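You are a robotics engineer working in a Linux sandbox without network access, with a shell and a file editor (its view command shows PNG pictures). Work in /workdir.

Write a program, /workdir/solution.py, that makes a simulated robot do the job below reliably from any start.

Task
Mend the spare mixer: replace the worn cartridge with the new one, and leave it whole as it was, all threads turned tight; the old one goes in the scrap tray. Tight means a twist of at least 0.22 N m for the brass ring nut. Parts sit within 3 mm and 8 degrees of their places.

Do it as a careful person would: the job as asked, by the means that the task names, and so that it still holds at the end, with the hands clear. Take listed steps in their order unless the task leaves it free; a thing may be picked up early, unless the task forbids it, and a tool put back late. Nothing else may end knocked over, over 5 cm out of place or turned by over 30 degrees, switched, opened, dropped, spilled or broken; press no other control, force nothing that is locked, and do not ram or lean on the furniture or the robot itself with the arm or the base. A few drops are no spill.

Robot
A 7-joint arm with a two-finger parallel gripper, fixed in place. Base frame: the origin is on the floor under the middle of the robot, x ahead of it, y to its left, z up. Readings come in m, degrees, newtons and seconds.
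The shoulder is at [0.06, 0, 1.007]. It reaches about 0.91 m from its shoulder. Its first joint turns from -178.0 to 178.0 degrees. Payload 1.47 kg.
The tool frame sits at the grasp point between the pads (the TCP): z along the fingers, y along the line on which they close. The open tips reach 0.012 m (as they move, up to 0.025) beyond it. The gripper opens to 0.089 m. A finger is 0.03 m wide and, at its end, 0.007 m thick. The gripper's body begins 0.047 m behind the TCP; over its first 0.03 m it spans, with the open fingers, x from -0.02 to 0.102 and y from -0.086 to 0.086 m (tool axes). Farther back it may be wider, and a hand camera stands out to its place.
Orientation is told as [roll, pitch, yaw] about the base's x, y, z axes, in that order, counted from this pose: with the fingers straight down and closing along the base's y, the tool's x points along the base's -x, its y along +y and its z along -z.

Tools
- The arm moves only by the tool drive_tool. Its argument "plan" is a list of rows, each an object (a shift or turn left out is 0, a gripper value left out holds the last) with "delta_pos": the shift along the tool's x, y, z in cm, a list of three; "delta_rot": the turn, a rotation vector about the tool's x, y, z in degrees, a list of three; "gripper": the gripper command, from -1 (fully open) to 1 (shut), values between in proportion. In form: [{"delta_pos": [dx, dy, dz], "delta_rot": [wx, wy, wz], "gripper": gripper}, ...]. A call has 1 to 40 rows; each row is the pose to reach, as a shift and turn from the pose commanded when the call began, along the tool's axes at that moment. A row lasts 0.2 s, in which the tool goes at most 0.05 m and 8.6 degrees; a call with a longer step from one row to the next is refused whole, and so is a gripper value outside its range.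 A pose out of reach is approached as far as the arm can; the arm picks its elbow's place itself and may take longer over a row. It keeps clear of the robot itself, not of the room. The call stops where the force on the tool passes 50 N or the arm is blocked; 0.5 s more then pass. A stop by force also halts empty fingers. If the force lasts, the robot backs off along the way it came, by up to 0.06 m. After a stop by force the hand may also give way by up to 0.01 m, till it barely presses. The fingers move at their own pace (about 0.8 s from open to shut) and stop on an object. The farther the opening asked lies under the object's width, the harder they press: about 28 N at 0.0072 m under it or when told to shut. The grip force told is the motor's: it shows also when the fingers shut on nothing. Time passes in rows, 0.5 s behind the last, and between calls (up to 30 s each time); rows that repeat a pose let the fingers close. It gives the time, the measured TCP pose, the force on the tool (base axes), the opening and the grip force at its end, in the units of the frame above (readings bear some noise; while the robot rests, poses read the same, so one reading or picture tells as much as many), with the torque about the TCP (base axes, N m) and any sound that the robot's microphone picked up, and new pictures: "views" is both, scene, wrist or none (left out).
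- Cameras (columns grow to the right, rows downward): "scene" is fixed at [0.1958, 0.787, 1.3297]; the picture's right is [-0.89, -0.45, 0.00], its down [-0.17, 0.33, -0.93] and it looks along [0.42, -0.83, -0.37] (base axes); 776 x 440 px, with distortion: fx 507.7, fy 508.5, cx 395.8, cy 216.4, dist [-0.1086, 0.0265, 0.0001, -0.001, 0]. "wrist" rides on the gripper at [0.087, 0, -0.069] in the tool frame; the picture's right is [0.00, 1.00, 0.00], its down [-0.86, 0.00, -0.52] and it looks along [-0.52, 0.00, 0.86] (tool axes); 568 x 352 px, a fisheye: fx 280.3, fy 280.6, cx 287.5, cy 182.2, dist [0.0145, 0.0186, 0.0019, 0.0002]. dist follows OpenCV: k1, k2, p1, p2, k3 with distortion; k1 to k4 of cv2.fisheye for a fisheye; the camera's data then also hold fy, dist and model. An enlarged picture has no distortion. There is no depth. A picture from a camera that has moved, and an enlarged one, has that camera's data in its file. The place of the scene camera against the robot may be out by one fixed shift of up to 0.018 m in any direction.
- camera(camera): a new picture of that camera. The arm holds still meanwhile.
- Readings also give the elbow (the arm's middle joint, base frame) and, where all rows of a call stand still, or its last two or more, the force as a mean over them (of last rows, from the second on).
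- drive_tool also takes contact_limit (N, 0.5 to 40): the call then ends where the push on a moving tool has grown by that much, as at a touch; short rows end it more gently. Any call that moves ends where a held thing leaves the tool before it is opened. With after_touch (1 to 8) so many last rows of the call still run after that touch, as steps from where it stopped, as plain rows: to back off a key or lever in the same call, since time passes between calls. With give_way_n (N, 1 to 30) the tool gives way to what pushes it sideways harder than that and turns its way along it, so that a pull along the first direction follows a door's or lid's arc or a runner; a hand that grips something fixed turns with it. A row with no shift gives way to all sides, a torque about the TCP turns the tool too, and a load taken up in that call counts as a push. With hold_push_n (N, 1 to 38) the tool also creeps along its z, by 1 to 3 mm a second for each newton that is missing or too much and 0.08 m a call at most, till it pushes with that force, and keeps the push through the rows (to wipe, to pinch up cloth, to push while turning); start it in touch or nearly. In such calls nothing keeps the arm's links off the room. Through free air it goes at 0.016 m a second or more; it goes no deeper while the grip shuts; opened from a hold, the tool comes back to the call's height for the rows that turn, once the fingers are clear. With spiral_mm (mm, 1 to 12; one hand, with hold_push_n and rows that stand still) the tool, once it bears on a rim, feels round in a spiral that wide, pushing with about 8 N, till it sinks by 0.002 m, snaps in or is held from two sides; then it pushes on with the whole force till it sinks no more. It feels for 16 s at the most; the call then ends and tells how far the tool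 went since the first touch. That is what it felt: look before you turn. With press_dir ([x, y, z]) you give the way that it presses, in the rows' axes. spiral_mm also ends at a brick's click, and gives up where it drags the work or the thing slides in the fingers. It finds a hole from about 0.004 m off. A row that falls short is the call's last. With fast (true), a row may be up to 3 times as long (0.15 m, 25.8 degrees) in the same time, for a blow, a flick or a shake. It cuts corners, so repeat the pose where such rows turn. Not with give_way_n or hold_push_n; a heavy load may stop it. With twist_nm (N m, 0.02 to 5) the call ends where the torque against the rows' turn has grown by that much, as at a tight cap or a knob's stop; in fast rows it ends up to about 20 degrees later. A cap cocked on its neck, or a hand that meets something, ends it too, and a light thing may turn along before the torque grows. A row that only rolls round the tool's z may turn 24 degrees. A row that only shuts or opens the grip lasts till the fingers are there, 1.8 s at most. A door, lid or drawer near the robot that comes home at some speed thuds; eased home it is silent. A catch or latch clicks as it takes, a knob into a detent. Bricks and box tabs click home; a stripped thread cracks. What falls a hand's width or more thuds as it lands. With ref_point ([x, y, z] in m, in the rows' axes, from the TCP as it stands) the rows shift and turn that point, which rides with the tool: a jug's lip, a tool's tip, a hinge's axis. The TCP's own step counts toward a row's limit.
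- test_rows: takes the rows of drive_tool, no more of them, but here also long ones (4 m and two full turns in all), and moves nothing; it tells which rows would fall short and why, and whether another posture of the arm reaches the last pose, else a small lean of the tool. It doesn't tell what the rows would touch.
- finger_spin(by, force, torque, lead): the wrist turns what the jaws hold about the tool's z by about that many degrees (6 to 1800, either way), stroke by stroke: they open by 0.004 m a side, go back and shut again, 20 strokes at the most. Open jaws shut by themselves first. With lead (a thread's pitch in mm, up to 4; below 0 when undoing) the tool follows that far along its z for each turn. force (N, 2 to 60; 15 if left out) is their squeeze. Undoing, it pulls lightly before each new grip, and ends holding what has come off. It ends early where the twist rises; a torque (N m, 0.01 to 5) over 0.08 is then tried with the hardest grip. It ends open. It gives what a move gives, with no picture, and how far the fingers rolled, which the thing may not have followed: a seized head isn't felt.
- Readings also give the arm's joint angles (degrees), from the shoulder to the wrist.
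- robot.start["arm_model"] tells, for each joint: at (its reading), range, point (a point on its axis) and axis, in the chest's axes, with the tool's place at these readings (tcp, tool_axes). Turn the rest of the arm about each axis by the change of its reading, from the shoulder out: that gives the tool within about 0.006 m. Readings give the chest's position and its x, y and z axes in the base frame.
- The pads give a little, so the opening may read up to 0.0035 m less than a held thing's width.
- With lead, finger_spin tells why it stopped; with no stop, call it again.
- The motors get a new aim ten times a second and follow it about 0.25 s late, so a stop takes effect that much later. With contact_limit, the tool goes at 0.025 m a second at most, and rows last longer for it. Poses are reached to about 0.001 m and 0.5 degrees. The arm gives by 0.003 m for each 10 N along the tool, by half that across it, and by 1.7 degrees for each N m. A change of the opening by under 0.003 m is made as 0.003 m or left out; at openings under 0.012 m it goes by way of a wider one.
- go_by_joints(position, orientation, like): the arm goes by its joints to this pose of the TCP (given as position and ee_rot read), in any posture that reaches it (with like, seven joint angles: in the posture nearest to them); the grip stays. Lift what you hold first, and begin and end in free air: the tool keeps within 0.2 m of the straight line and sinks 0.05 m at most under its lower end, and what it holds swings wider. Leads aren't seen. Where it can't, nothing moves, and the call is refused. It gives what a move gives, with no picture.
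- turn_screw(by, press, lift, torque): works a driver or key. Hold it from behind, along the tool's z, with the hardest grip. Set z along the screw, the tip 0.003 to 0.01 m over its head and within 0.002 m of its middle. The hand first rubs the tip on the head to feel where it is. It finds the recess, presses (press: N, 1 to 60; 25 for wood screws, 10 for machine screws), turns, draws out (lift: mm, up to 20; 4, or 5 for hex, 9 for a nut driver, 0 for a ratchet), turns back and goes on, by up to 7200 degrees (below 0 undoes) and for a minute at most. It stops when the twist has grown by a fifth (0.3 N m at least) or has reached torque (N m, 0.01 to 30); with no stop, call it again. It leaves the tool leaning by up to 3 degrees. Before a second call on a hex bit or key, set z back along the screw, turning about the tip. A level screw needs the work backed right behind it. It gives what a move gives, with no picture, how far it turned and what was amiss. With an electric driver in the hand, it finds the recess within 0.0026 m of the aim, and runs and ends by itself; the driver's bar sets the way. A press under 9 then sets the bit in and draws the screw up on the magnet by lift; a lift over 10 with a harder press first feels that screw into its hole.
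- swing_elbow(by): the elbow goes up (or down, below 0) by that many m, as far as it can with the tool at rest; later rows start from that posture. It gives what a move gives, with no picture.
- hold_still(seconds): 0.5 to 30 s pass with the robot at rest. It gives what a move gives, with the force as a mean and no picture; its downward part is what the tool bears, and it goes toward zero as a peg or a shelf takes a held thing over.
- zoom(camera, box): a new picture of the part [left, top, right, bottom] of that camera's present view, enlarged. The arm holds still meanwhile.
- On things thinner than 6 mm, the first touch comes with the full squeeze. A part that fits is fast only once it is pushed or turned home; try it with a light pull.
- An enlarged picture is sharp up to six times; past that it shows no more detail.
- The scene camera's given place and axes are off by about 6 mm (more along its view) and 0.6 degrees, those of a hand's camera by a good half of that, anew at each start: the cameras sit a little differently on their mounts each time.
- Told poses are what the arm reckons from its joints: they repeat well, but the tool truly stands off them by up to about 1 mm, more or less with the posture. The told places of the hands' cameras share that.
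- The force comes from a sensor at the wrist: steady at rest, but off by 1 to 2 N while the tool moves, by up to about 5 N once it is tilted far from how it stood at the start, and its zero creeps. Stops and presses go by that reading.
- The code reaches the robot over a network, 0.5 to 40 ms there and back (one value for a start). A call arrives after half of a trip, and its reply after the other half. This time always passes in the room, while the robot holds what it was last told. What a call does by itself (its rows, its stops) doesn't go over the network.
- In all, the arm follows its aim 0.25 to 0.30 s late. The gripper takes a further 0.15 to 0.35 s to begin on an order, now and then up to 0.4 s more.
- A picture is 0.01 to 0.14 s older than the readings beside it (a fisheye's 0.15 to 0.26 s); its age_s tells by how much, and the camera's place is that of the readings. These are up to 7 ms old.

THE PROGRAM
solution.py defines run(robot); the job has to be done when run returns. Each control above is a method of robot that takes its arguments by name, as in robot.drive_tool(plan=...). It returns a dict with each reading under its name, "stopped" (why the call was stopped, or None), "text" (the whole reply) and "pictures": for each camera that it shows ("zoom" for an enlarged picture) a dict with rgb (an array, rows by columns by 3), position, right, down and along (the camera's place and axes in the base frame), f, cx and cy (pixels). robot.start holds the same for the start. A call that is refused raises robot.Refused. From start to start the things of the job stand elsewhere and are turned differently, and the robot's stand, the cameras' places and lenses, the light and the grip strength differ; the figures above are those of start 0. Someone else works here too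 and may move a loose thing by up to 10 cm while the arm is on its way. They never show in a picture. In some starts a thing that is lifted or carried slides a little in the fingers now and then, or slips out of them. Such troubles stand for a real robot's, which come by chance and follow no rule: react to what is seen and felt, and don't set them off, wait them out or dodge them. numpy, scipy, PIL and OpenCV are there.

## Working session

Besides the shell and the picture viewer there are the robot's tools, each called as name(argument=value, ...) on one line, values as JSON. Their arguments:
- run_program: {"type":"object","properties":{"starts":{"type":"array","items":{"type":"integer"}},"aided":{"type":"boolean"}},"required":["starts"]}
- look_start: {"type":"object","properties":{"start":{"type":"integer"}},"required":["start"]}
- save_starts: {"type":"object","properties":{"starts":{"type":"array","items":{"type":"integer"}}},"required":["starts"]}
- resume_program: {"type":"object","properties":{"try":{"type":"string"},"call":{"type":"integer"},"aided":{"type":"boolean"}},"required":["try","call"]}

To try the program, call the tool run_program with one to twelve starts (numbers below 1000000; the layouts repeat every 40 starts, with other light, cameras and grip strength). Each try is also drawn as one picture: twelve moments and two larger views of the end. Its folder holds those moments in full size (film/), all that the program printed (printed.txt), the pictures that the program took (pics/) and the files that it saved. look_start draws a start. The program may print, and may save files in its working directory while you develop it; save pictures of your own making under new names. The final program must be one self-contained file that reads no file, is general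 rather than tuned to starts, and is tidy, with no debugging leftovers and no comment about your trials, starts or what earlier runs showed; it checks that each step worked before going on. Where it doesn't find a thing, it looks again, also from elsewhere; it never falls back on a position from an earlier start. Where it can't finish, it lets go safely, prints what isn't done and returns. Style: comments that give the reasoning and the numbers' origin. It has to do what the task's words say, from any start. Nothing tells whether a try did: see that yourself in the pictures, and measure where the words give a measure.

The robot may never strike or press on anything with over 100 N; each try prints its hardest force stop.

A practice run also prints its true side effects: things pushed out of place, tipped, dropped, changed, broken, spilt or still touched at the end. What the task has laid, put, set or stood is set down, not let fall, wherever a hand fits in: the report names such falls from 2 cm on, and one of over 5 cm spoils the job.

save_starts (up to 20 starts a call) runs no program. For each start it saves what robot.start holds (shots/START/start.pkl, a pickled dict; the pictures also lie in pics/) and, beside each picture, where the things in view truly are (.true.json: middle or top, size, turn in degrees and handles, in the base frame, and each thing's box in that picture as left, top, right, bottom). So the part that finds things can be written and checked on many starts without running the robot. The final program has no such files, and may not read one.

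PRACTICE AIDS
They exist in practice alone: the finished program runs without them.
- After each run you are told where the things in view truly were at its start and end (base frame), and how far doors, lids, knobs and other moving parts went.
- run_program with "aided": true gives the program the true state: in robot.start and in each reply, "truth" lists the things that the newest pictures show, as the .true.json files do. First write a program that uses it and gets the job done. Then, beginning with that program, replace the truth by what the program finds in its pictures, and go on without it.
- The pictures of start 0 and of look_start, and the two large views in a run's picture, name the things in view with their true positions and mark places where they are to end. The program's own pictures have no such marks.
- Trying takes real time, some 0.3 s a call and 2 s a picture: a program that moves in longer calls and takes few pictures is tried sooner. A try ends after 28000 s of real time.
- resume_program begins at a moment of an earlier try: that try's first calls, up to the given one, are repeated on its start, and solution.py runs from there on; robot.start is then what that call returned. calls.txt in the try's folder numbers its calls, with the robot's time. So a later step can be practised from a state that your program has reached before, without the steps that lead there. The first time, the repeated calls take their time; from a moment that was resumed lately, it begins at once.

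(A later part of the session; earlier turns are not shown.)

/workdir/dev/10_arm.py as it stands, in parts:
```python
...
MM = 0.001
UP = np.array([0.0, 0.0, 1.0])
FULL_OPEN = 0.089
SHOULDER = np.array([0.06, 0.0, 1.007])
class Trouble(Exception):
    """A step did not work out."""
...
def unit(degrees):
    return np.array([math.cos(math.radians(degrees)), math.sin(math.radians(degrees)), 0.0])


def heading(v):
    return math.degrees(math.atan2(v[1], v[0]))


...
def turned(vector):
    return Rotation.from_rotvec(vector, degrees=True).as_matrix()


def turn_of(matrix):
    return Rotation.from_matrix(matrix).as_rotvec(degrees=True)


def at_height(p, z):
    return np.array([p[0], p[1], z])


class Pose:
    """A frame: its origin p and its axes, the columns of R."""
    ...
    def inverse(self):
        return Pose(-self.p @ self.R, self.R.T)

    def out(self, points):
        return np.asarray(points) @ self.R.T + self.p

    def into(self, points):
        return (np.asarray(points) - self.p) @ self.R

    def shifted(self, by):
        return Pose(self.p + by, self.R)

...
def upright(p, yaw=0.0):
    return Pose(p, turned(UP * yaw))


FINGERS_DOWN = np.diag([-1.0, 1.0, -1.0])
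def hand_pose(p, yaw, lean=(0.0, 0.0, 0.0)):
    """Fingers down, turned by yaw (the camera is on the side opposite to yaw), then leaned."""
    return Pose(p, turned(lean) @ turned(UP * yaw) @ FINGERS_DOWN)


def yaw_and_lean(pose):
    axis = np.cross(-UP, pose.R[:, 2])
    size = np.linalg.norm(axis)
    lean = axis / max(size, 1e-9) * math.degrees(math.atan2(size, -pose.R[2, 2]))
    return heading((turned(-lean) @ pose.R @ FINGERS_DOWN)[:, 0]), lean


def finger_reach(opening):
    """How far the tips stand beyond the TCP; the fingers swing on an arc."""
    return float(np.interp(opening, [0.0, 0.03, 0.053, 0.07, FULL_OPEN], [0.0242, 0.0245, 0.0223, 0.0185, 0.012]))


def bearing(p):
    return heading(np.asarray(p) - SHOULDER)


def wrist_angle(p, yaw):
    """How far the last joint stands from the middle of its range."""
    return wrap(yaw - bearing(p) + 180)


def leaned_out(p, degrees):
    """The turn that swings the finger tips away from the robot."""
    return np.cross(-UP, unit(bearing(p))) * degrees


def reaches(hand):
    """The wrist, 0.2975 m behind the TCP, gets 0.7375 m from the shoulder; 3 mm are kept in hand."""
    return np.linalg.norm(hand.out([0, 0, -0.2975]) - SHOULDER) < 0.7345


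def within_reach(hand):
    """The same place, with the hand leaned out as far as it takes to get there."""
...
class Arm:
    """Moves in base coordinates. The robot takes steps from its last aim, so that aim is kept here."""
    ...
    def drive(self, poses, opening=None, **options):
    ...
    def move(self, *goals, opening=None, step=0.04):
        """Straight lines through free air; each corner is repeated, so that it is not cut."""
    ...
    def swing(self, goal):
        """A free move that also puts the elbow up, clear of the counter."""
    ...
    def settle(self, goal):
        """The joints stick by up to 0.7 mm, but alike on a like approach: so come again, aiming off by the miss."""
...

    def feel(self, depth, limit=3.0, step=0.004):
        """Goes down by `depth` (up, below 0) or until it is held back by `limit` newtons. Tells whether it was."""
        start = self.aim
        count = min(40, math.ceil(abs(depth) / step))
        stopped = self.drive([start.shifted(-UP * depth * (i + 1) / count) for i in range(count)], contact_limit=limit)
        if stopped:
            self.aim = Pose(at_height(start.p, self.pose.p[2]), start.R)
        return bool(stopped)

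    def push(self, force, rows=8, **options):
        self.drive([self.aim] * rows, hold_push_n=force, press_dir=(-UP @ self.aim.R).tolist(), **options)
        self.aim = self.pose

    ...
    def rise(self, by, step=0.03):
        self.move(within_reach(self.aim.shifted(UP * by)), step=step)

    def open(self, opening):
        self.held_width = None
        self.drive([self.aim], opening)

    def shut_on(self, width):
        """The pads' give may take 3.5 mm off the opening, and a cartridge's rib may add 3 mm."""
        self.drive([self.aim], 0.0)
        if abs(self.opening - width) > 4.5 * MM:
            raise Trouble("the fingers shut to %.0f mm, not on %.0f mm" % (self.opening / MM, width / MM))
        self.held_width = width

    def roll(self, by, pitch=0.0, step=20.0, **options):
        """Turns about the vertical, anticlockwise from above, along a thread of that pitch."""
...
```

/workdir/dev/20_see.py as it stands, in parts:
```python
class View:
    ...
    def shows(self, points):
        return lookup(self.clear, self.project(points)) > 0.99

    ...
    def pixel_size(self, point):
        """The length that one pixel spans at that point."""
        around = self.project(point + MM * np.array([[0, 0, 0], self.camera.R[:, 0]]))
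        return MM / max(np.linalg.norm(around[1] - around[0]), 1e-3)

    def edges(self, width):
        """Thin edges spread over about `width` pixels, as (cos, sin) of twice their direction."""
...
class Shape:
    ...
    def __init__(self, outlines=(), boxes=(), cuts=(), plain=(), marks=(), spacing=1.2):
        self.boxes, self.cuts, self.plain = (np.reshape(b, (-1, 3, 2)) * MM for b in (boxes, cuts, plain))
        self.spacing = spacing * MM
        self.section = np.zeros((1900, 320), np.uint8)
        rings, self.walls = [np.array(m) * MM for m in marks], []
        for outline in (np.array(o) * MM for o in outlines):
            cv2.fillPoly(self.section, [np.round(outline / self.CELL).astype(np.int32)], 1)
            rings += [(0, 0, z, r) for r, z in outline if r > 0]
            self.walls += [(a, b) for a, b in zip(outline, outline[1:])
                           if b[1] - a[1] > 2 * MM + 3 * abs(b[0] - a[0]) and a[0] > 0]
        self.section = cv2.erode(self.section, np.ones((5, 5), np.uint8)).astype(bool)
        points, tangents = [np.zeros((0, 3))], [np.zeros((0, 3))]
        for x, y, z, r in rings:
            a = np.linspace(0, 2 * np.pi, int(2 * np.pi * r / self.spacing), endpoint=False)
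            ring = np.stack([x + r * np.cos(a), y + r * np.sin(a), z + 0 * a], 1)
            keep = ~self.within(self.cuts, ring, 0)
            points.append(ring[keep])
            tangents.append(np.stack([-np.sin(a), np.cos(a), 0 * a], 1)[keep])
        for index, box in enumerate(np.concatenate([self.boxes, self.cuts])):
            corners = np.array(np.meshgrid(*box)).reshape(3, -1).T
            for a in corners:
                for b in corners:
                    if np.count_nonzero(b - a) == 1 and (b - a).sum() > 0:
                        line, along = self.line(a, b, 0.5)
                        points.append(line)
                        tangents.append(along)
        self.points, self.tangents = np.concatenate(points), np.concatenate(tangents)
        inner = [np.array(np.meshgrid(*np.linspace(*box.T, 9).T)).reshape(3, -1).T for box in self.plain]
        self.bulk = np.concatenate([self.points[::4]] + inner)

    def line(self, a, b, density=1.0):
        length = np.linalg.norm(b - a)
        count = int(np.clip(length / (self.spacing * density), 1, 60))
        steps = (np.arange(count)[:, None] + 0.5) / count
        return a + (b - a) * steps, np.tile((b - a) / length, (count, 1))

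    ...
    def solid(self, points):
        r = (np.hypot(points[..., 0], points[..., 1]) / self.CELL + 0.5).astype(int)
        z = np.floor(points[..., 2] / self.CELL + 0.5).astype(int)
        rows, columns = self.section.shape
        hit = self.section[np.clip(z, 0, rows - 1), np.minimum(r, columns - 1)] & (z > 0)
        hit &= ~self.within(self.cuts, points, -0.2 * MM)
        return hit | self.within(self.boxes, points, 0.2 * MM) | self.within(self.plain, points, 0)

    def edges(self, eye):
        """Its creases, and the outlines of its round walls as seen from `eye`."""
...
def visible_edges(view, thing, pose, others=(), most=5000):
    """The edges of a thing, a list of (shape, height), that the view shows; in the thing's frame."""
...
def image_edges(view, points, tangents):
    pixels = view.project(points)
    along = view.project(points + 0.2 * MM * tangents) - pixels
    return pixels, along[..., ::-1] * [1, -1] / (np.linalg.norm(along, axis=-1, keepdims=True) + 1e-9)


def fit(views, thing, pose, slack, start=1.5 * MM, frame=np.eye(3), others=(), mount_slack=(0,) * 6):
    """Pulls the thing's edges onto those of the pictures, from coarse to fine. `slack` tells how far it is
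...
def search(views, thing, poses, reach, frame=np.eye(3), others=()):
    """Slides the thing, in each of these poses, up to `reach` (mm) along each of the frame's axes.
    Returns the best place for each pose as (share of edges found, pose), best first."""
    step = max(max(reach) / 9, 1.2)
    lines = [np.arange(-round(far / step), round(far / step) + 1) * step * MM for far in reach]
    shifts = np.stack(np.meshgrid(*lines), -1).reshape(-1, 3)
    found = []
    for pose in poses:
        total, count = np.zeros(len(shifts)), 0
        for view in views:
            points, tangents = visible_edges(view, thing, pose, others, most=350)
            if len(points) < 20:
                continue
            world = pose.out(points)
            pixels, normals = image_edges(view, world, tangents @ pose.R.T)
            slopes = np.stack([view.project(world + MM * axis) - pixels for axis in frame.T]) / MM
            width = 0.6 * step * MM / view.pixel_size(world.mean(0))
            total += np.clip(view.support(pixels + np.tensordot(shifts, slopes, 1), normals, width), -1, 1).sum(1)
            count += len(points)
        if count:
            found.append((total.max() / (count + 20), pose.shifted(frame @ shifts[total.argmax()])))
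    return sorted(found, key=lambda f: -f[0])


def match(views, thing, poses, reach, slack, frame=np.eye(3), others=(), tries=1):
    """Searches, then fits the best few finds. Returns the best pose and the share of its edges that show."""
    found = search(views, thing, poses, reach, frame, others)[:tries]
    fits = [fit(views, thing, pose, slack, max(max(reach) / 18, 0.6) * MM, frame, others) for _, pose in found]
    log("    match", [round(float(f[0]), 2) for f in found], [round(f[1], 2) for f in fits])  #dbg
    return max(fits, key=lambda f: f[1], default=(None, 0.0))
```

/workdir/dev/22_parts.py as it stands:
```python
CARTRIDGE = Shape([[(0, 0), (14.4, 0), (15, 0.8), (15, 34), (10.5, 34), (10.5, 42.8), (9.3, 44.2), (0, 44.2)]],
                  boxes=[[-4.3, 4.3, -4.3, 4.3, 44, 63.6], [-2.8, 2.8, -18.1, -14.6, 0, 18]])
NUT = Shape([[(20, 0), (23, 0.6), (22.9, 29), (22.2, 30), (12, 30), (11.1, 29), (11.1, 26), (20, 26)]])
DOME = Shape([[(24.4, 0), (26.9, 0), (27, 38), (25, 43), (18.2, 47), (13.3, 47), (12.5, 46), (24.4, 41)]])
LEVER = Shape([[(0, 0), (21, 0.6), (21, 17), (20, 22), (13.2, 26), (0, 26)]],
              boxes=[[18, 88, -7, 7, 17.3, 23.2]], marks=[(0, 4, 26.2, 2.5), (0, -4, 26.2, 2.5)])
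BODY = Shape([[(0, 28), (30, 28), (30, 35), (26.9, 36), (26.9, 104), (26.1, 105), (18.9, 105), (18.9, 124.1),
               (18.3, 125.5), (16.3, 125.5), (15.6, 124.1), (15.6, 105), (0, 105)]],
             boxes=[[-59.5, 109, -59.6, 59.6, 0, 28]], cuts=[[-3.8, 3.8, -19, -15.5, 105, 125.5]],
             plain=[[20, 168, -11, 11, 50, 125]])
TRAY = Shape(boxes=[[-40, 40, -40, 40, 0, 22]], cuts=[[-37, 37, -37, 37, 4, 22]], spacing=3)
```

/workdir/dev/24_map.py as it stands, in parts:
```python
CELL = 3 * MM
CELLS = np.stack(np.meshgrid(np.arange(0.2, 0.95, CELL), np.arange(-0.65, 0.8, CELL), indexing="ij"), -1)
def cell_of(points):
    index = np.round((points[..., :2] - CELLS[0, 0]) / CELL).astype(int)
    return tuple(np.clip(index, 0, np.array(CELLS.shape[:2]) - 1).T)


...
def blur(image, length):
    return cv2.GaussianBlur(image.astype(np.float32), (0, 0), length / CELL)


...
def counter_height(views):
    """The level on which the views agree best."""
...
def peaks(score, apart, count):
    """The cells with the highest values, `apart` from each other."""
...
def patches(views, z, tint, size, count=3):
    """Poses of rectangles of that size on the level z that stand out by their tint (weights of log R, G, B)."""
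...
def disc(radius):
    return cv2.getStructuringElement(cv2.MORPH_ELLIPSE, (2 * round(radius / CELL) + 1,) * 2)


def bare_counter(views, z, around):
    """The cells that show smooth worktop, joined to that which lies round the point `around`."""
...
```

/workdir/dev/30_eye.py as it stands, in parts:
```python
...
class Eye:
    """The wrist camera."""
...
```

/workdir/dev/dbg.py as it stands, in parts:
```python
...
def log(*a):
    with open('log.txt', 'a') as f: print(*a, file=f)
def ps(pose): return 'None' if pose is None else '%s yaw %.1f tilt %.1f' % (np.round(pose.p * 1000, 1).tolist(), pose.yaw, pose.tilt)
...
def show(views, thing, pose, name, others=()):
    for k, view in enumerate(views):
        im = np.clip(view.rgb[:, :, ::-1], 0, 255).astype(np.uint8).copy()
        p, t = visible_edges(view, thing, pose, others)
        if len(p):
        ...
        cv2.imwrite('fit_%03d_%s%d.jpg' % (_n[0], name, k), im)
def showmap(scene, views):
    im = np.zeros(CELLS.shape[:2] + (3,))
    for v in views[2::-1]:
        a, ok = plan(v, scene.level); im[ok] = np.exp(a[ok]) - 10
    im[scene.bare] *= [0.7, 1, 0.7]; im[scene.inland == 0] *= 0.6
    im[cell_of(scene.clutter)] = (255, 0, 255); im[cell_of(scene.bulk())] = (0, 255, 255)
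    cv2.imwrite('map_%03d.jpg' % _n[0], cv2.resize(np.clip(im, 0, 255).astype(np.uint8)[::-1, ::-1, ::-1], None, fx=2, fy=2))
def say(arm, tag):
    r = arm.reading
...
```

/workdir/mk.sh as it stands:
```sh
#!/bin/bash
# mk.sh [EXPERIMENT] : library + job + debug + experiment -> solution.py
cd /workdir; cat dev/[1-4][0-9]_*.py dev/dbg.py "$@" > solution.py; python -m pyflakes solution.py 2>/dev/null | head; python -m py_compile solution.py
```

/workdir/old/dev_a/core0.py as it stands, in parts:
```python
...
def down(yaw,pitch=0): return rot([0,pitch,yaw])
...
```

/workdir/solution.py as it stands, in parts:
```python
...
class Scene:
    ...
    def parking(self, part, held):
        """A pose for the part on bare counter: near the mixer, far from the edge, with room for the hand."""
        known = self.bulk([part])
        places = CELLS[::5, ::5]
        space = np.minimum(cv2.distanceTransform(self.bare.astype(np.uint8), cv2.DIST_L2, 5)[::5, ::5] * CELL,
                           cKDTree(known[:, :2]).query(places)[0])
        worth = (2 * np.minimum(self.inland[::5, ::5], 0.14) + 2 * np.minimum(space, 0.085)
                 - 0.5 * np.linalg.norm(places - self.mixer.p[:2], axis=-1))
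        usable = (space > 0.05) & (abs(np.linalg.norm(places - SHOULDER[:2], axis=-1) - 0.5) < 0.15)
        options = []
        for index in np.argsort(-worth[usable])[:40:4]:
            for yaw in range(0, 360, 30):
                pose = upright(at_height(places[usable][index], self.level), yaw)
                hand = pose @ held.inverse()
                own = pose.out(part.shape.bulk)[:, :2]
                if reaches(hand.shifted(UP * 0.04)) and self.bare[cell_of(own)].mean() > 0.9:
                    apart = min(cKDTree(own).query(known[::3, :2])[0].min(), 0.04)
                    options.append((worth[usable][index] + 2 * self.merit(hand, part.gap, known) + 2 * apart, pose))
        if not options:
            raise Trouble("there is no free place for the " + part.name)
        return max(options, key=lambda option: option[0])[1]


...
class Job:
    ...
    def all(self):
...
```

```bash
cd /workdir && cat dev/36_look.py
```

```text
CROSSING = 0.22  # The TCP's height over the counter on all ways: tips and held parts pass 15 mm over the mixer.
SEEN = 0.35  # Share of a thing's edges that must show; there are 0.5 to 0.8 where it is, under 0.2 elsewhere.


class Looker:
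    """Takes the camera round and keeps the scene up to date."""

    def __init__(self, arm, scene):
        self.arm, self.scene, self.eye = arm, scene, Eye(arm)

    def travel(self, goal, opening=None):
        """Up, across and down, unless the goal is right here."""
        arm = self.arm
        arm.aim = start = arm.pose
        corners = []
        if np.linalg.norm((goal.p - start.p)[:2]) > 0.02 or np.linalg.norm(turn_of(goal.R @ start.R.T)) > 25:
            corners = [within_reach(Pose(at_height(end.p, self.scene.level + CROSSING), end.R))
                       for end in (start, goal) if end.p[2] < self.scene.level + CROSSING - 0.005]
        arm.move(*corners, goal, opening=opening)

    def hover(self, point, wrist):
        """The open hand with its tips 28 mm over a point."""
        return within_reach(hand_pose(point + UP * 0.04, bearing(point) + 180 + wrist))

    def lookouts(self, point):
        """Hand poses over a point, the roomiest first, then in turn those that show it most differently."""
        known = self.scene.bulk()
        merits = {wrist: self.scene.merit(self.hover(point, wrist), FULL_OPEN, known) for wrist in range(-120, 121, 30)}
        chosen = []
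        for _ in range(4):
            chosen.append(max(merits, key=lambda w: merits[w] + 0.0002 * min([abs(w - c) for c in chosen], default=0)))
            del merits[chosen[-1]]
        return [self.hover(point, wrist) for wrist in chosen]

    def overview(self, bearings):
        """Wide pictures from over the counter's front; leaning out by 30 degrees makes the camera look straight down."""
        views = []
        for towards in bearings:
            place = at_height(SHOULDER + unit(towards) * 0.44, 1.2)
            self.arm.swing(hand_pose(place, towards + 180, leaned_out(place, 30)))
            views.append(self.eye.wide())
        return views

    def spot_mixer(self, views):
        """The board is the yellow-brown patch; the mixer stands 25 mm off its middle, towards either end."""
        scene, options = self.scene, []
        for board in patches(views, scene.level + 0.028, (0, 3, -3), (0.168, 0.119)):
            for yaw in (board.yaw, board.yaw + 180):
                poses = [upright(at_height(board.p, scene.level) - 0.025 * unit(yaw), yaw + by) for by in (-5, 0, 5)]
                found = [best[0] for best in (search([view], scene.whole, poses, 0.018) for view in views) if best]
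                if found:
                    options.append((np.mean([score for score, _ in found]), poses[1]))
        score, pose = max(options, key=lambda option: option[0], default=(0, None))
        log("spot mixer", round(score, 2), ps(pose))  #dbg
        return pose if score > 0.22 else None

    def spot_cartridges(self, views):
        return [Pose(at_height(blue.p, self.scene.level))
                for blue in patches(views, self.scene.level + 0.025, (-0.7, 0, 0.7), (0.035, 0.035))]

    def spot_trays(self, views):
        return [red.shifted(-UP * 0.02) for red in patches(views, self.scene.level + 0.02, (0.9, -0.9, 0), (0.08, 0.08))]

    def survey(self):
        scene, views = self.scene, []
        for bearings in ((32, 8, -18), (-42, -5, 20, 55)):
            views += self.overview(bearings)
            scene.level = counter_height(views)
            scene.mixer = self.spot_mixer(views)
            if scene.mixer:
                break
        else:
            raise Trouble("the mixer is not to be seen")
        views += self.calibrate()
        scene.new.pose, scene.tray = self.spot_cartridges(views)[0], self.spot_trays(views)[0]
        scene.chart(views)
        log("survey", ps(scene.new.pose), ps(scene.tray)); showmap(scene, views)  #dbg

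    def calibrate(self):
        """The camera sits some millimetres off its told place, which the cartridge's seat does not allow for.
        Seen from four sides, the mixer seems to go round with the hand by just that error. Only the error along
        the fingers does not show so: a touch on the lever gives it."""
        scene, eye, arm = self.scene, self.eye, self.arm
        wide, close, seeming = [], [], []
        for wrist in (-120, -40, 40, 120):
            self.travel(self.hover(scene.mixer.out(UP * 0.18), wrist), FULL_OPEN)
            wide.append(eye.wide())
            poses = [scene.mixer @ upright(np.zeros(3), by) for by in (-8, -4, 0, 4, 8)]
            pose, score = fit(wide[-1:], scene.whole, search(wide[-1:], scene.whole, poses, 0.03)[0][1], (5, 5, 8, 0, 0, 4), 3 * MM)
            log("  seems", ps(pose), round(score, 2))  #dbg
            seeming.append(pose)
            close.append(eye.close(pose.out(UP * 0.16), 0.05))
        terms = np.concatenate([np.hstack([np.eye(3), -view.hand.R[:, :2]]) for view in wide])
        solved = np.linalg.lstsq(terms, np.concatenate([pose.p for pose in seeming]), rcond=None)[0]
        eye.mount = eye.mount.shifted([*solved[3:], 0])
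        pose = upright(solved[:3], heading(sum(pose.R[:, 0] for pose in seeming)))
        pose, score = fit(wide + close, scene.whole, pose, (3, 3, 5, 0, 0, 2), 2 * MM, mount_slack=(3, 3, 0, 0.5, 0.5, 0.5))
        log("calibrated", ps(pose), round(score, 2), ps(eye.told_mount.inverse() @ eye.mount))  #dbg
        if score < SEEN:
            raise Trouble("the views of the mixer do not agree")
        error = self.touch(pose.out(UP * (0.18 + 0.012)), 0.012) - pose.out(UP * 0.18)[2]
        eye.mount = eye.mount.shifted([0, 0, -error])
        scene.mixer, score = fit(wide + close, scene.whole, pose.shifted(UP * error), (1, 1, 0, 0, 0, 1), 0.5 * MM,
                                 mount_slack=(1, 1, 1, 0.3, 0.3, 0.3))
        scene.level, eye.doubt = scene.mixer.p[2], MM
        log("touched", round(error / MM, 1), ps(scene.mixer), round(score, 2), np.round((eye.mount.p - eye.told_mount.p) / MM, 2), np.round(turn_of(eye.mount.R @ eye.told_mount.R.T), 2))  #dbg
        show(close, scene.whole, scene.mixer, "calib")  #dbg
        return wide

    def touch(self, start, opening):
        """Feels down with the finger tips from `start`, over the mixer's axis, and tells the height where they land."""
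        arm, tips = self.arm, finger_reach(opening)
        hand = hand_pose(start + UP * tips, self.scene.mixer.yaw)
        hand = max((hand, hand_pose(hand.p, self.scene.mixer.yaw + 180)),
                   key=lambda h: -abs(wrist_angle(h.p, yaw_and_lean(h)[0])))
        self.travel(within_reach(hand.shifted(UP * 0.004)), opening)
        arm.settle(hand)
        if not arm.feel(0.025, step=0.002):
            raise Trouble("the fingers found nothing to touch on the mixer")
        return arm.pose.p[2] - tips

    def see_mixer(self, others=()):
        """Fits the mixer anew from where the hand is. Tells whether it still stands there."""
        scene, eye = self.scene, self.eye
        views = [eye.close(scene.mixer.out(UP * (scene.mixer_top - 0.025)), 0.05), eye.wide(rested=True)]
        pose, score = fit(views, scene.whole, scene.mixer, (2, 2, 0, 0, 0, 2), others=others)
        log("see mixer", ps(pose), round(score, 2)); show(views[:1], scene.whole, pose, "mixer", others)  #dbg
        if score > SEEN:
            scene.mixer = pose
        return score > SEEN

    def find_mixer(self):
        """For a mixer that has been moved: looks from higher up, then from two sides."""
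        scene = self.scene
        views = self.overview([bearing(scene.mixer.p) + by for by in (-18, 0, 18)])
        pose = self.spot_mixer(views)
        if pose:
            views = []
            for wrist in (-60, 60):
                self.travel(self.hover(pose.out(UP * 0.18), wrist))
                views.append(self.eye.wide())
            poses = [pose @ upright(np.zeros(3), by) for by in range(-9, 10, 3)]
            pose, score = fit(views, scene.whole, search(views, scene.whole, poses, 0.025)[0][1], (4, 4, 0, 0, 0, 3), 3 * MM)
            log("find mixer", ps(pose), round(score, 2))  #dbg
            if score > SEEN:
                scene.mixer = pose
                return
        raise Trouble("the mixer is not to be seen")

    def go_over_mixer(self, hand_at, opening=None, others=lambda: ()):
        """Brings the hand to `hand_at()`, a pose over the mixer as it then stands."""
        self.travel(within_reach(hand_at()), opening)
        if not self.see_mixer(others()):
            self.find_mixer()
            self.travel(within_reach(hand_at()), opening)
            if not self.see_mixer(others()):
                raise Trouble("the mixer does not look as it should")

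    def see_part(self, part, views, near):
        """Fits a standing part to the views, within 20 mm of a pose. Returns its pose, or None."""
        others = self.scene.solids([part])
        turns = (0,) if part.round else range(-12, 13, 6) if part.shape is LEVER else range(0, 90, 10)
        found = search(views, part.thing, [near @ upright(np.zeros(3), by) for by in turns], 0.02, others=others)
        if not found:
            return None
        pose, score = fit(views, part.thing, found[0][1], (3, 3, 0, 0, 0, 0 if part.round else 5), others=others)
        log("see", part.name, ps(pose), round(found[0][0], 2), round(score, 2)); show(views[-1:], part.thing, pose, "part", others)  #dbg
        return pose if score > SEEN else None

    def rib_side(self, views, pose):
        """The stem is square; only the rib tells which way a cartridge faces. Returns its pose, if that shows."""
        options = []
        for by in (0, 90, 180, 270):
            option, support = fit(views, [(CARTRIDGE, 0)], pose @ upright(np.zeros(3), by), (0, 0, 0, 0, 0, 4))[0], []
            for view in views:
                points, tangents = visible_edges(view, [(CARTRIDGE, 0)], option)
                rib = points[:, 1] < -15.5 * MM
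                if rib.any():
                    pixels, normals = image_edges(view, option.out(points[rib]), tangents[rib] @ option.R.T)
                    support += list(np.clip(view.support(pixels, normals, 0.3 * MM / view.pixel_size(pose.p)), -1, 1))
            options.append((sum(support) / (len(support) + 20), option))
        options.sort(key=lambda option: -option[0])
        log("  rib", [round(float(o[0]), 2) for o in options], ps(options[0][1]))  #dbg
        return options[0][1] if options[0][0] > max(0.35, options[1][0] + 0.2) else None

    def inspect(self, part, near):
        """Looks whether the part stands near that pose, from as many sides as it takes."""
        views = []
        for hand in self.lookouts(near.out(UP * part.top)):
            self.travel(hand, FULL_OPEN)
            views.append(self.eye.close(near.out(UP * part.top / 2), 0.05))
            pose = self.see_part(part, views, near)
            if pose is None and len(views) > 1:
                return None
            if pose and part.shape is CARTRIDGE:
                pose = self.rib_side(views, pose)
            if pose:
                return pose
        return None

    def find_part(self, part):
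        scene = self.scene
        pose = part.pose and self.inspect(part, part.pose)
        if not pose and part is scene.new:
            for near in self.spot_cartridges(self.overview([bearing(part.pose.p) + by for by in (-15, 15)])):
                pose = pose or self.inspect(part, near)
        if not pose:
            raise Trouble("the %s is not to be seen" % part.name)
        part.pose = pose

    def see_tray(self, near, others=()):
        """Looks for the tray near a pose. Returns its pose, or None."""
        self.travel(self.lookouts(near.out(UP * 0.09))[0])
        views, thing = [self.eye.close(near.p, 0.08)], [(TRAY, 0.0)]
        found = search(views, thing, [near @ upright(np.zeros(3), by) for by in range(0, 90, 6)], 0.025, others=others and others())
        if not found:
            return None
        pose, score = fit(views, thing, found[0][1], (5, 5, 0, 0, 0, 5), others=others and others())
        log("see tray", ps(pose), round(found[0][0], 2), round(score, 2)); show(views, thing, pose, "tray")  #dbg
        return pose if found[0][0] > 0.45 else None

    def find_tray(self, others=()):
        scene = self.scene
        pose = self.see_tray(scene.tray, others)
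        if not pose:
            for near in self.spot_trays(self.overview([bearing(scene.tray.p) + by for by in (-15, 15)])):
                pose = pose or self.see_tray(near, others)
        if not pose:
            raise Trouble("the scrap tray is not to be seen")
        scene.tray = pose

    def see_held(self, part, held):
        """The part's pose in the hand. It may have slid and turned between the pads, but not across them."""
        view = self.eye.close((self.arm.pose @ held).out(UP * part.top / 2), 0.045)
        hand, pose = view.hand, view.hand @ held
        pivot = hand.out([0, 0, 0.01])
        poses = [Pose(pivot, turned(hand.R[:, 1] * by)) @ pose.shifted(-pivot) for by in range(-20, 21, 4)]
        found = search([view], part.thing, poses, 0.014, frame=hand.R[:, [0, 2, 1]])
        if found:
            pose, score = fit([view], part.thing, found[0][1], (4, 0.5, 4, 0, 5, 0), frame=hand.R)
            log("see held", part.name, np.round(((hand.inverse() @ pose).p - held.p) / MM, 1), np.round(turn_of((hand.inverse() @ pose).R @ held.R.T), 1), round(found[0][0], 2), round(score, 2)); show([view], part.thing, pose, "held")  #dbg
            if score > SEEN:
                return hand.inverse() @ pose
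        raise Trouble("the %s does not show in the fingers" % part.name)
```

```bash
cd /workdir && cat dev/40_job.py; cat dev/vlib.py dev/off.py tmp/tr.py
```

```text
PITCH = 1.5 * MM  # of the ring nut's thread
STROKE = 250  # degrees; the last joint stays 50 degrees off both its ends


class Job:
    def __init__(self, robot):
        self.arm, self.scene = Arm(robot), Scene()
        self.look = Looker(self.arm, self.scene)
        self.part = self.held = None

    def in_hand(self):
        """What the fingers hold, as something that hides other things."""
        return [(self.part.shape, self.arm.pose @ self.held)] if self.arm.held_width else []

    def choose_grip(self, part, pose, goal=None):
        """The grip that suits the part at `pose`, and at `goal` where that fixes its turn."""
        known = self.scene.bulk([part, BODY] + self.scene.stack if part in self.scene.stack else [part])
        options = []
        for turn in part.turns:
            for pitch in (0, 8, -8, 16, -16, 24, -24):
                grip = part.grip(turn, pitch)
                hands = [pose @ grip] + ([goal @ grip] if goal else [])
                if all(reaches(hand.shifted(UP * 0.03)) for hand in hands):
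                    merits = [self.scene.merit(hand, part.gap, known) for hand in hands[:1]]
                    merits += [self.scene.merit(hand, 0, known[:0]) for hand in hands[1:]]
                    options.append((sum(merits) - 0.002 * abs(pitch), grip))
                    break
        if not options:
            raise Trouble("the %s is out of reach" % part.name)
        return max(options, key=lambda option: option[0])[1]

    def close_on(self, part, pose, grip, exact):
        """Goes down round the part and shuts the fingers."""
        arm, hand = self.arm, pose @ grip
        above = part.top - part.tips + 0.01
        self.look.travel(within_reach(hand.shifted(UP * above)), part.gap)
        arm.move(hand.shifted(UP * (above - 0.008)))
        if arm.feel(above - 0.012, limit=5, step=0.005):
            raise Trouble("the fingers met something on their way round the " + part.name)
        if exact:
            arm.settle(hand)
        else:
            arm.move(hand)
        arm.shut_on(part.width)
        say(arm, "grip " + part.name)  #dbg
        self.part, self.held = part, arm.pose.inverse() @ pose
        self.held.p[1] = 0  # the fingers centre it

    def grip_on_mixer(self, part):
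        scene = self.scene
        grip = self.choose_grip(part, scene.seat(part))
        self.look.go_over_mixer(lambda: (scene.seat(part) @ grip).shifted(UP * (scene.mixer_top + 0.04 - part.seat - grip.p[2])), FULL_OPEN)
        self.close_on(part, scene.seat(part), grip, exact=True)

    def pull_off(self, part):
        """Draws the gripped part straight up, off the mixer."""
        arm, scene = self.arm, self.scene
        for _ in range(2):
            arm.rise(0.006, step=0.002)
            say(arm, "pull")  #dbg
        if arm.reading["force"][2] < -8:
            arm.rise(-0.012)
            raise Trouble("the %s does not come off" % part.name)
        arm.move(within_reach(Pose(at_height(arm.aim.p, scene.level + CROSSING), arm.aim.R)), step=0.02)
        scene.stack.remove(part)

    def set_down(self, pose):
        """Lowers the held part until it stands, at about `pose`, and lets go."""
        arm, part = self.arm, self.part
        hand = within_reach(pose @ self.held.inverse())
        self.look.travel(within_reach(hand.shifted(UP * 0.03)))
        arm.move(hand.shifted(UP * 0.02))
        if not arm.feel(0.028):
            raise Trouble("nothing bears the " + part.name)
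        say(arm, "set down %s, off by %.1f" % (part.name, (arm.pose.p - hand.p)[2] / MM))  #dbg
        arm.open(part.gap)
        part.pose = pose
        arm.rise(part.top - part.tips + 0.02)

    def park(self):
        self.set_down(self.scene.parking(self.part, self.held))

    def take_off(self, part):
        self.grip_on_mixer(part)
        self.pull_off(part)
        self.park()

    def fetch(self, part):
        """Picks a part up from the counter."""
        scene, look = self.scene, self.look
        look.find_part(part)
        grip = self.choose_grip(part, part.pose, None if part.round else scene.seat(part))
        self.close_on(part, part.pose, grip, exact=False)
        self.arm.rise(0.03)

    def hand_for_seat(self, part, height):
        """The hand that holds the part upright, `height` over the counter on the mixer's axis."""
        pose = self.scene.mixer @ Pose(UP * height)
        if not part.round:
            return pose @ self.held.inverse()
        hands = [pose @ upright(np.zeros(3), turn) @ self.held.inverse() for turn in ANY_TURN]
        return max(hands, key=lambda h: reaches(h) - abs(wrist_angle(h.p, yaw_and_lean(h)[0])) / 360)

    def put_on(self, part, rests):
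        """Lowers the held part onto the mixer, until its foot is no more than `rests` over its seat."""
        arm, scene, look = self.arm, self.scene, self.look
        entry = scene.mixer_top
        for _ in range(3):
            look.go_over_mixer(lambda: self.hand_for_seat(part, entry + 0.022), others=self.in_hand)
            self.held = look.see_held(part, self.held)
            arm.settle(self.hand_for_seat(part, entry + 0.004))
            arm.feel(entry + 0.008 - part.seat, step=0.003)
            say(arm, "lowered to %.1f" % (self.height() / MM))  #dbg
            if self.height() > part.seat + rests:
                arm.push(6, rows=10, spiral_mm=3)
                say(arm, "spiral to %.1f" % (self.height() / MM))  #dbg
            if self.height() < part.seat + rests:
                arm.open(part.gap)
                scene.stack.append(part)
                part.pose = None
                return
            arm.rise(entry + 0.015 - self.height(), step=0.01)
        raise Trouble("the %s does not go into its place" % part.name)

    def height(self):
        return (self.arm.pose @ self.held).p[2] - self.scene.level

    def nut_hand(self, wrist, height):
        point = self.scene.mixer.out(UP * (height + self.scene.nut.grip(0).p[2]))
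        return hand_pose(point, bearing(point) + 180 + wrist)

    def stroke(self, by, **options):
        """Grips the nut and turns it."""
        self.arm.shut_on(self.scene.nut.width)
        done, stopped = self.arm.roll(by, PITCH, **options)
        say(self.arm, "stroke %.0f" % done)  #dbg
        return done, stopped

    def unscrew(self):
        arm, scene, nut = self.arm, self.scene, self.scene.nut
        self.look.go_over_mixer(lambda: self.nut_hand(-STROKE / 2, scene.mixer_top + 0.01), FULL_OPEN)
        grip = scene.seat(nut).inverse() @ self.nut_hand(-STROKE / 2, nut.seat)
        self.close_on(nut, scene.seat(nut), grip, exact=True)
        for count in range(1, 10):
            self.stroke(STROKE)
            # The thread is a good three turns long; from then on a light pull tells whether the nut is free.
            if count * STROKE > 1200:
                start = arm.aim
                if not arm.feel(-0.008, limit=6, step=0.002):
                    self.held = arm.pose.inverse() @ upright(arm.pose.out(self.held.p))
                    return
                arm.move(start)
            arm.open(nut.gap)
            arm.roll(-STROKE)
        raise Trouble("the ring nut does not come free")

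    def tighten(self):
        arm, nut = self.arm, self.scene.nut
        height = nut.seat + 4.8 * MM
        arm.move(self.nut_hand(STROKE / 2, height))
        arm.settle(self.nut_hand(STROKE / 2, height))
        for _ in range(9):
            done, stopped = self.stroke(-STROKE, twist_nm=0.15, step=12)
            if stopped:
                break
            arm.open(nut.gap)
            arm.roll(STROKE)
        for _ in range(12):
            arm.roll(-3, step=1)
            say(arm, "twist")  #dbg
            if arm.reading["torque"][2] > 0.45:
                break
        arm.open(nut.gap)
        arm.rise(0.05)

    def press(self, part, opening):
        """Presses the dome or the lever home from above, with the finger tips."""
        arm, scene = self.arm, self.scene
        arm.rise(part.top - part.tips + 0.012)
        top = scene.mixer.out(UP * (part.seat + part.top))
        before = self.look.touch(top + UP * 0.008, opening)
        for force in (26, 36):
            arm.push(force)
            say(arm, "press %.1f" % ((before - top[2]) / MM))  #dbg
            if "snap" in str(arm.reading.get("heard")):
                break
        arm.rise(0.006)
        arm.feel(0.012, step=0.002)
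        log("pressed", round((arm.pose.p[2] - finger_reach(opening) - top[2]) / MM, 1))  #dbg
        arm.rise(0.012)

    def scrap(self):
        scene = self.scene
        self.grip_on_mixer(scene.worn)
        self.pull_off(scene.worn)
        self.look.find_tray(self.in_hand)
        known = scene.bulk([scene.worn, TRAY])
        poses = [upright(scene.tray.out(UP * 0.004), turn) for turn in ANY_TURN]
        self.set_down(max(poses, key=lambda pose: scene.merit(within_reach(pose @ self.held.inverse()), 0.03, known)))

    def all(self):
        scene = self.scene
        self.look.survey()
        self.take_off(scene.lever)
        self.take_off(scene.dome)
        self.unscrew()
        self.pull_off(scene.nut)
        self.park()
        self.scrap()
        self.fetch(scene.new)
        self.put_on(scene.new, 3 * MM)
        self.arm.rise(0.03)
        self.fetch(scene.nut)
        self.put_on(scene.nut, 7.5 * MM)
        self.tighten()
        self.fetch(scene.dome)
        self.put_on(scene.dome, 4 * MM)
        self.press(scene.dome, 0.026)
        self.fetch(scene.lever)
        self.put_on(scene.lever, 4 * MM)
        self.press(scene.lever, 0.012)
        self.look.overview([bearing(scene.mixer.p)])


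def run(robot):
    job = Job(robot)
    try:
        job.all()
        print("done")
    except Trouble as trouble:
        say(job.arm, "TROUBLE %s" % trouble)  #dbg
        print("not done:", trouble)
        job.arm.held_width = None
        job.arm.rest(); job.arm.rest(); job.arm.rest()  #dbg
        job.look.overview([bearing(job.arm.pose.p)])
import sys,glob,json,pickle; sys.path.insert(0,'/workdir/dev')
from off import load
for _f in sorted(glob.glob('/workdir/dev/[1-2][0-9]_*.py')): exec(compile(open(_f).read(),_f,'exec'))
_x=np.load('/workdir/tmp/cal0.npy'); CAL0=Pose(_x[:3],Rotation.from_rotvec(_x[3:]).as_matrix())
np.set_printoptions(precision=2,suppress=True,linewidth=200)
def draw(view,thing,pose,others=(),scale=1,crop=None):
    im=cv2.resize(np.clip(view.rgb[:,:,::-1],0,255).astype(np.uint8),None,fx=scale,fy=scale,interpolation=cv2.INTER_CUBIC)
    p,t=visible_edges(view,thing,pose,others); u=(view.project(pose.out(p))+0.5)*scale-0.5
    for a in u: cv2.circle(im,tuple(np.round(a*16).astype(int)),12,(0,255,0),-1,cv2.LINE_AA,4)
    return im
def mont(ims,cols,f='/workdir/tmp/g.jpg',w=None):
    w=w or ims[0].shape[1]; h=int(ims[0].shape[0]*w/ims[0].shape[1]); ims=[cv2.resize(i,(w,h),interpolation=cv2.INTER_AREA) for i in ims]
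    while len(ims)%cols: ims.append(ims[0]*0)
    cv2.imwrite(f,np.vstack([np.hstack(ims[i:i+cols]) for i in range(0,len(ims),cols)]),[1,92])
sys.path.insert(0,'/workdir/tmp'); from tr import truth
def unpack(d): return View(d,Pose(*d['hand']),d['opening'],Pose(*d['mount']))
def surveys():
    for f in sorted(glob.glob('/workdir/runs/030_start*/survey.pkl')):
        yield int(f.split('start')[1].split('/')[0]),[unpack(d) for d in pickle.load(open(f,'rb'))]
import json, glob, cv2, numpy as np
def load(f):
    d=json.load(open(f[:-4]+'.json')); d={k:(np.array(v) if isinstance(v,list) else v) for k,v in d.items()}
    d['rgb']=cv2.imread(f)[:,:,::-1].copy(); return d
import pickle, json, numpy as np
def truth(s):
    T={}
    for c in ['scene','wrist']:
        for t in json.load(open(f'/workdir/shots/{s}/pics/000_{c}.true.json'))['things']:
            T[t['name']]=t
    return T
if __name__=='__main__':
  for s in range(40):
    d=pickle.load(open(f'shots/{s}/start.pkl','rb'))
    T=truth(s)
    g=lambda n:(T[n].get('centre',T[n].get('top')),T[n]['yaw']) if n in T else None
    print(s,np.round(d['position'],2),'dome',g('chrome dome'),'new',g('new cartridge'),'tray',g('mixer scrap'),[k for k in T if k not in('chrome dome','new cartridge','mixer scrap','spare mixer','mixer lever','scrap tray')], T['spare mixer']['size']==[0.228,0.12,0.126])
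```

View /workdir/start0/pics/000_scene.png

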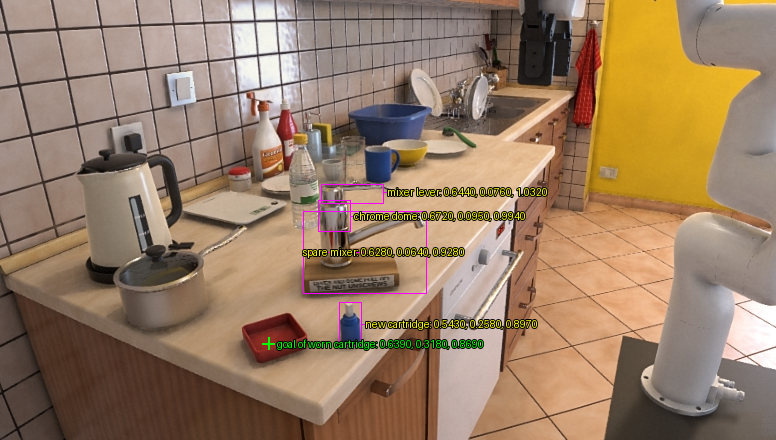

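```bash
cd /workdir && cp -r dev old/dev_ctx3 && python - <<'EOF'
import re
p='dev/10_arm.py'; s=open(p).read()
old=s[s.index("    def feel(self"):s.index("    def push(self")]
new='''    def feel(self, way, limit=3.0, step=0.004):
        """Goes along `way`, or until it is held back by `limit` newtons. Tells whether it was."""
        start = self.aim
        count = min(40, math.ceil(np.linalg.norm(way) / step))
        stopped = self.drive([start.shifted(way * (i + 1) / count) for i in range(count)], contact_limit=limit)
        if stopped:
            self.aim = start.shifted(way * ((self.pose.p - start.p) @ way) / (way @ way))
        return bool(stopped)

'''
s=s.replace(old,new)
s=s.replace('''def heading(v):''','''def normed(v):
    return v / (np.linalg.norm(v) + 1e-12)


def heading(v):''')
s=s.replace('''    axis = np.cross(-UP, pose.R[:, 2])
    size = np.linalg.norm(axis)
    lean = axis / max(size, 1e-9) * math.degrees(math.atan2(size, -pose.R[2, 2]))
''','''    lean = normed(np.cross(-UP, pose.R[:, 2])) * (180 - pose.tilt)
''')
s=s.replace('''def leaned_out(p''','''def wrist_strain(hand):
    return abs(wrist_angle(hand.p, yaw_and_lean(hand)[0]))


def leaned_out(p''')
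open(p,'w').write(s)

p='dev/20_see.py'; s=open(p).read()
old=s[s.index("        inner = [np.array(np.meshgrid"):s.index("    def line(self, a, b")]
new='''        grid = np.mgrid[-59:170:9, -59:60:9, 0.5:126:9].reshape(3, -1).T * MM
        self.bulk = np.concatenate([self.points[::4], grid[self.solid(grid)]])

'''
s=s.replace(old,new)
s=s.replace('''    step = max(max(reach) / 9, 1.2)
''','''    step = max(max(reach) / (6 if all(reach) else 9), 1.2)
''')
open(p,'w').write(s)
EOF
cat > dev/34_scene.py <<'EOF'


ANY_TURN = range(0, 360, 20)
GAP = 18 * MM  # The fingers open by this much more than what they are to pass.


def hand_boxes(width, opening, load=None):
    """The half of the hand with y >= 0, while its fingers go from `opening` to `width`: three boxes for the
    finger, which thickens upwards, two for the body with the camera, and one round the points of a load."""
    inner, outer, tip = width / 2 / MM, opening / 2 / MM, finger_reach(width) / MM
    boxes = np.reshape([[-15, 15, inner, outer + 9, tip - 8, tip], [-15, 15, inner, outer + 16, tip - 25, tip - 8],
                        [-20, 20, inner, outer + 35, -47, tip - 25], [-22, 104, -88, 88, -80, -47],
                        [-50, 104, -88, 88, -300, -80]], (-1, 3, 2)) * MM
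    if load is None:
        return boxes
    load = np.concatenate([load, load * [1, -1, 1]])
    return np.concatenate([boxes, [np.c_[load.min(0), load.max(0)]]])


def corners_of(boxes):
    half = np.concatenate([np.array(np.meshgrid(*box)).reshape(3, -1).T for box in boxes])
    return np.concatenate([half, half * [1, -1, 1]])


def clearance(hand, boxes, points):
    """The distance from the hand's boxes to the nearest of the points; below 0 where one is inside."""
    local = hand.into(points[np.linalg.norm(points[:, :2] - hand.p[:2], axis=1) < 0.35])
    local[:, 1] = abs(local[:, 1])
    beyond = np.maximum(boxes[:, None, :, 0] - local, local - boxes[:, None, :, 1])
    return (np.linalg.norm(np.maximum(beyond, 0), axis=-1) + np.minimum(beyond.max(-1), 0)).min(initial=0.1)


def up_in_part(tilt, towards):
    """The vertical in the frame of a tilted part."""
    return unit(towards) * math.sin(math.radians(tilt)) + UP * math.cos(math.radians(tilt))


class Part:
    """A part of the mixer; lengths are given in mm over its foot.
    width, tips, turns: the usual grip from above: its width, where the finger tips end, and its turns.
    seat: the height of its foot on the mixer. Until it is that plus `play`, the part has not gone in.
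    pinches: (x, z, width, whether along its axis, how far the tips go past it), for taking it as it lies."""

    def __init__(self, name, shape, top, width, tips, turns, seat, play, pinches):
        self.name, self.shape, self.turns, self.pinches = name, shape, turns, pinches
        self.top, self.width, self.tips, self.seat, self.play = (mm * MM for mm in (top, width, tips, seat, play))
        self.round = turns is ANY_TURN
        self.thing = [(shape, 0.0)]
        self.middle = (shape.bulk.min(0) + shape.bulk.max(0)) / 2
        self.pose = self.last_place = None
        self.home = False

    def grip(self, turn, pitch=0.0):
        """The hand in the part's frame. A pitched hand sits higher, as a corner of its tips dips."""
        axes = turned(UP * turn) @ turned([0, pitch, 0]) @ FINGERS_DOWN
        tips = UP * (self.tips + 15 * MM * abs(math.sin(math.radians(pitch))))
        return Pose(tips - axes[:, 2] * finger_reach(self.width), axes)

    def resting(self, up):
        """Its pose with that direction up, its middle over the origin and its lowest point at height 0."""
        turn = turned(normed(np.cross(up, UP) + [1e-9, 0, 0]) * math.degrees(math.acos(np.clip(up[2], -1, 1))))
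        return Pose(at_height(-turn @ self.middle, -(self.shape.bulk @ up).min()), turn)

    def holds(self, pose, floor):
        """All the ways to take it as it lies at `pose`, as (hand, width). The hand can lean about the line on
        which the fingers close, by 30 degrees towards its camera's side and 60 away from it."""
        axis = pose.R[:, 2]
        across = [pose.R[:, 1]] if self.shape is LEVER else [np.cross(axis, UP)]
        if self.shape is not LEVER and abs(axis[2]) > 0.98:
            across = [np.cross(axis, unit(turn)) for turn in range(0, 180, 20)]
        for x, z, width, along, depth in self.pinches:
            boxes = hand_boxes(width * MM, width * MM + GAP)
            corners = corners_of(boxes)
            for line in [side * normed(line) for line in ([axis] if along else across) for side in (1, -1)]:
                sideways = normed(np.cross(UP, line))
                for pitch in range(-30, 61, 15) if abs(line[2]) < 0.6 else ():
                    axes = np.c_[sideways, line, np.cross(sideways, line)] @ turned([0, pitch, 0])
                    hand = Pose(pose.out([x * MM, 0, z * MM]) + axes[:, 2] * (depth * MM - finger_reach(width * MM)), axes)
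                    lift = max(floor + 2.5 * MM - hand.out(corners)[:, 2].min(), 0)
                    hand = hand.shifted(UP * lift)
                    if lift < 6 * MM and clearance(hand, boxes[3:], pose.out(self.shape.bulk)) > 5 * MM:
                        yield hand, width * MM

    def best_rest(self, grip, width):
        """The most nearly upright pose in which that grip can set it down, and that pose's tilt. From a tilt
        of 40 degrees the flat lever settles upright by itself."""
        corners = grip.out(corners_of(hand_boxes(width, width + GAP)))
        for tilt in (0, 40, 90, 180) if self.shape is LEVER else (0, 90, 180):
            ups = np.array([up_in_part(tilt, towards) for towards in range(0, 360, 10)]).T
            foot = (self.shape.bulk @ ups).min(0)
            fine = ((corners @ ups).min(0) > foot + 2 * MM) & (self.top / 2 * ups[2] < foot + 35 * MM)
            if fine.any():
                ease = -grip.R[:, 2] @ ups - 2 * abs(grip.R[:, 1] @ ups)
                return self.resting(ups[:, np.where(fine, ease, -9).argmax()]), tilt
        return None, 180


class Scene:
    """What is known of the things on the counter. A part is in the mixer's stack, or has a pose, or is
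    in the hand, or is missing."""

    def __init__(self):
        self.lever = Part("lever", LEVER, 26, 42, 3.5, (0, 180), 154, 7,
                          [(0, 6, 42, False, 8), (0, 13, 42, False, 8), (45, 20, 14, False, 7),
                           (0, 13, 26, True, 8), (0, 13, 26, True, -5), (45, 20, 6, True, 7)])
        self.dome = Part("dome", DOME, 47, 54, 5, ANY_TURN, 105, 15,
                         [(0, z, 54, False, 9) for z in (8, 19, 30)] + [(0, 23, 47, True, 8)])
        self.nut = Part("ring nut", NUT, 30, 46, 5, ANY_TURN, 113, 8,
                        [(0, z, 46, False, 9) for z in (7, 15, 23)] + [(0, 15, 30, True, 8)])
        self.worn, self.new = (Part(name + " cartridge", CARTRIDGE, 64, 8.8, 45.5, (0, 90, 180, 270), 105, 14,
                                    [(0, z, 30, False, 8) for z in (12, 22, 31)] + [(0, 32, 64, True, 8)])
                               for name in ("worn", "new"))
        self.parts = [self.lever, self.dome, self.nut, self.worn, self.new]
        self.stack = [self.worn, self.nut, self.dome, self.lever]
        self.level = self.mixer = self.tray = None
        self.bare = self.inland = None
        self.clutter = np.zeros((0, 3))

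    @property
    def whole(self):
        """The mixer with what sits on it; the dome hides the nut."""
        hidden_nut = self.nut if self.dome in self.stack else None
        return [(BODY, 0.0)] + [(part.shape, part.seat) for part in self.stack if part is not hidden_nut]

    @property
    def mixer_top(self):
        return max([125.5 * MM] + [part.seat + part.top for part in self.stack])

    def seat(self, part):
        return self.mixer @ Pose(UP * part.seat)

    def solids(self, but=()):
        """The known things as (shape, pose), but for those named."""
        things = [(part.shape, self.seat(part) if part in self.stack else part.pose)
                  for part in self.parts if part not in but]
        things += [(shape, pose) for shape, pose in ((BODY, self.mixer), (TRAY, self.tray)) if shape not in but]
        return [(shape, pose) for shape, pose in things if pose is not None]

    def bulk(self, but=()):
        return np.concatenate([np.zeros((0, 3))] + [pose.out(shape.bulk) for shape, pose in self.solids(but)])

    def floor_under(self, point):
        """The point below it on the board, in the tray or on the counter."""
        on_board = BODY.solid(self.mixer.into(at_height(point, self.level + 0.01))[None])[0]
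        return at_height(point, self.level + (0.028 if on_board else 0.004 if self.in_tray(point) else 0))

    def in_tray(self, point):
        return abs(self.tray.into(point)[:2]).max() < 0.035

    def room(self, hand, boxes, known):
        """The hand's distance from the known things and from the rest, whose outline is 10 mm less sure."""
        return min(clearance(hand, boxes, known), clearance(hand, boxes, self.clutter) - 0.01)

    def merit(self, hand, boxes, known):
        """How good a hand pose is: clear of the known things above all, then of the rest, with an easy wrist."""
        strain = wrist_strain(hand)
        return (3 * min(clearance(hand, boxes, known), 0.02) + min(clearance(hand, boxes, self.clutter), 0.04)
                - strain * 0.00004 - max(strain - 135, 0) * 0.002)

    def chart(self, views):
        """Maps the bare counter, how far each place is from the counter's edge, and what else stands there."""
        self.bare = bare_counter(views, self.level, self.mixer.out([0.025, 0, 0]))
        broad = cv2.morphologyEx(self.bare.astype(np.uint8), cv2.MORPH_OPEN, disc(30 * MM))
        counter = cv2.fillConvexPoly(np.zeros_like(broad), cv2.convexHull(cv2.findNonZero(broad)), 1)
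        self.inland = cv2.distanceTransform(counter, cv2.DIST_L2, 5) * CELL
        taken = cv2.morphologyEx(((self.inland > 0.01) & ~self.bare).astype(np.uint8), cv2.MORPH_OPEN, disc(9 * MM))
        cells = CELLS[::4, ::4][taken[::4, ::4] > 0]
        cells = cells[cKDTree(self.bulk()[:, :2]).query(cells)[0] > 0.04]
        # Their height is not known: they count as tall as a kettle.
        self.clutter = np.concatenate([np.c_[cells, np.full(len(cells), self.level + up)]
                                       for up in np.linspace(0.02, 0.235, 7)])

    def parking(self, part, grip, width, rest):
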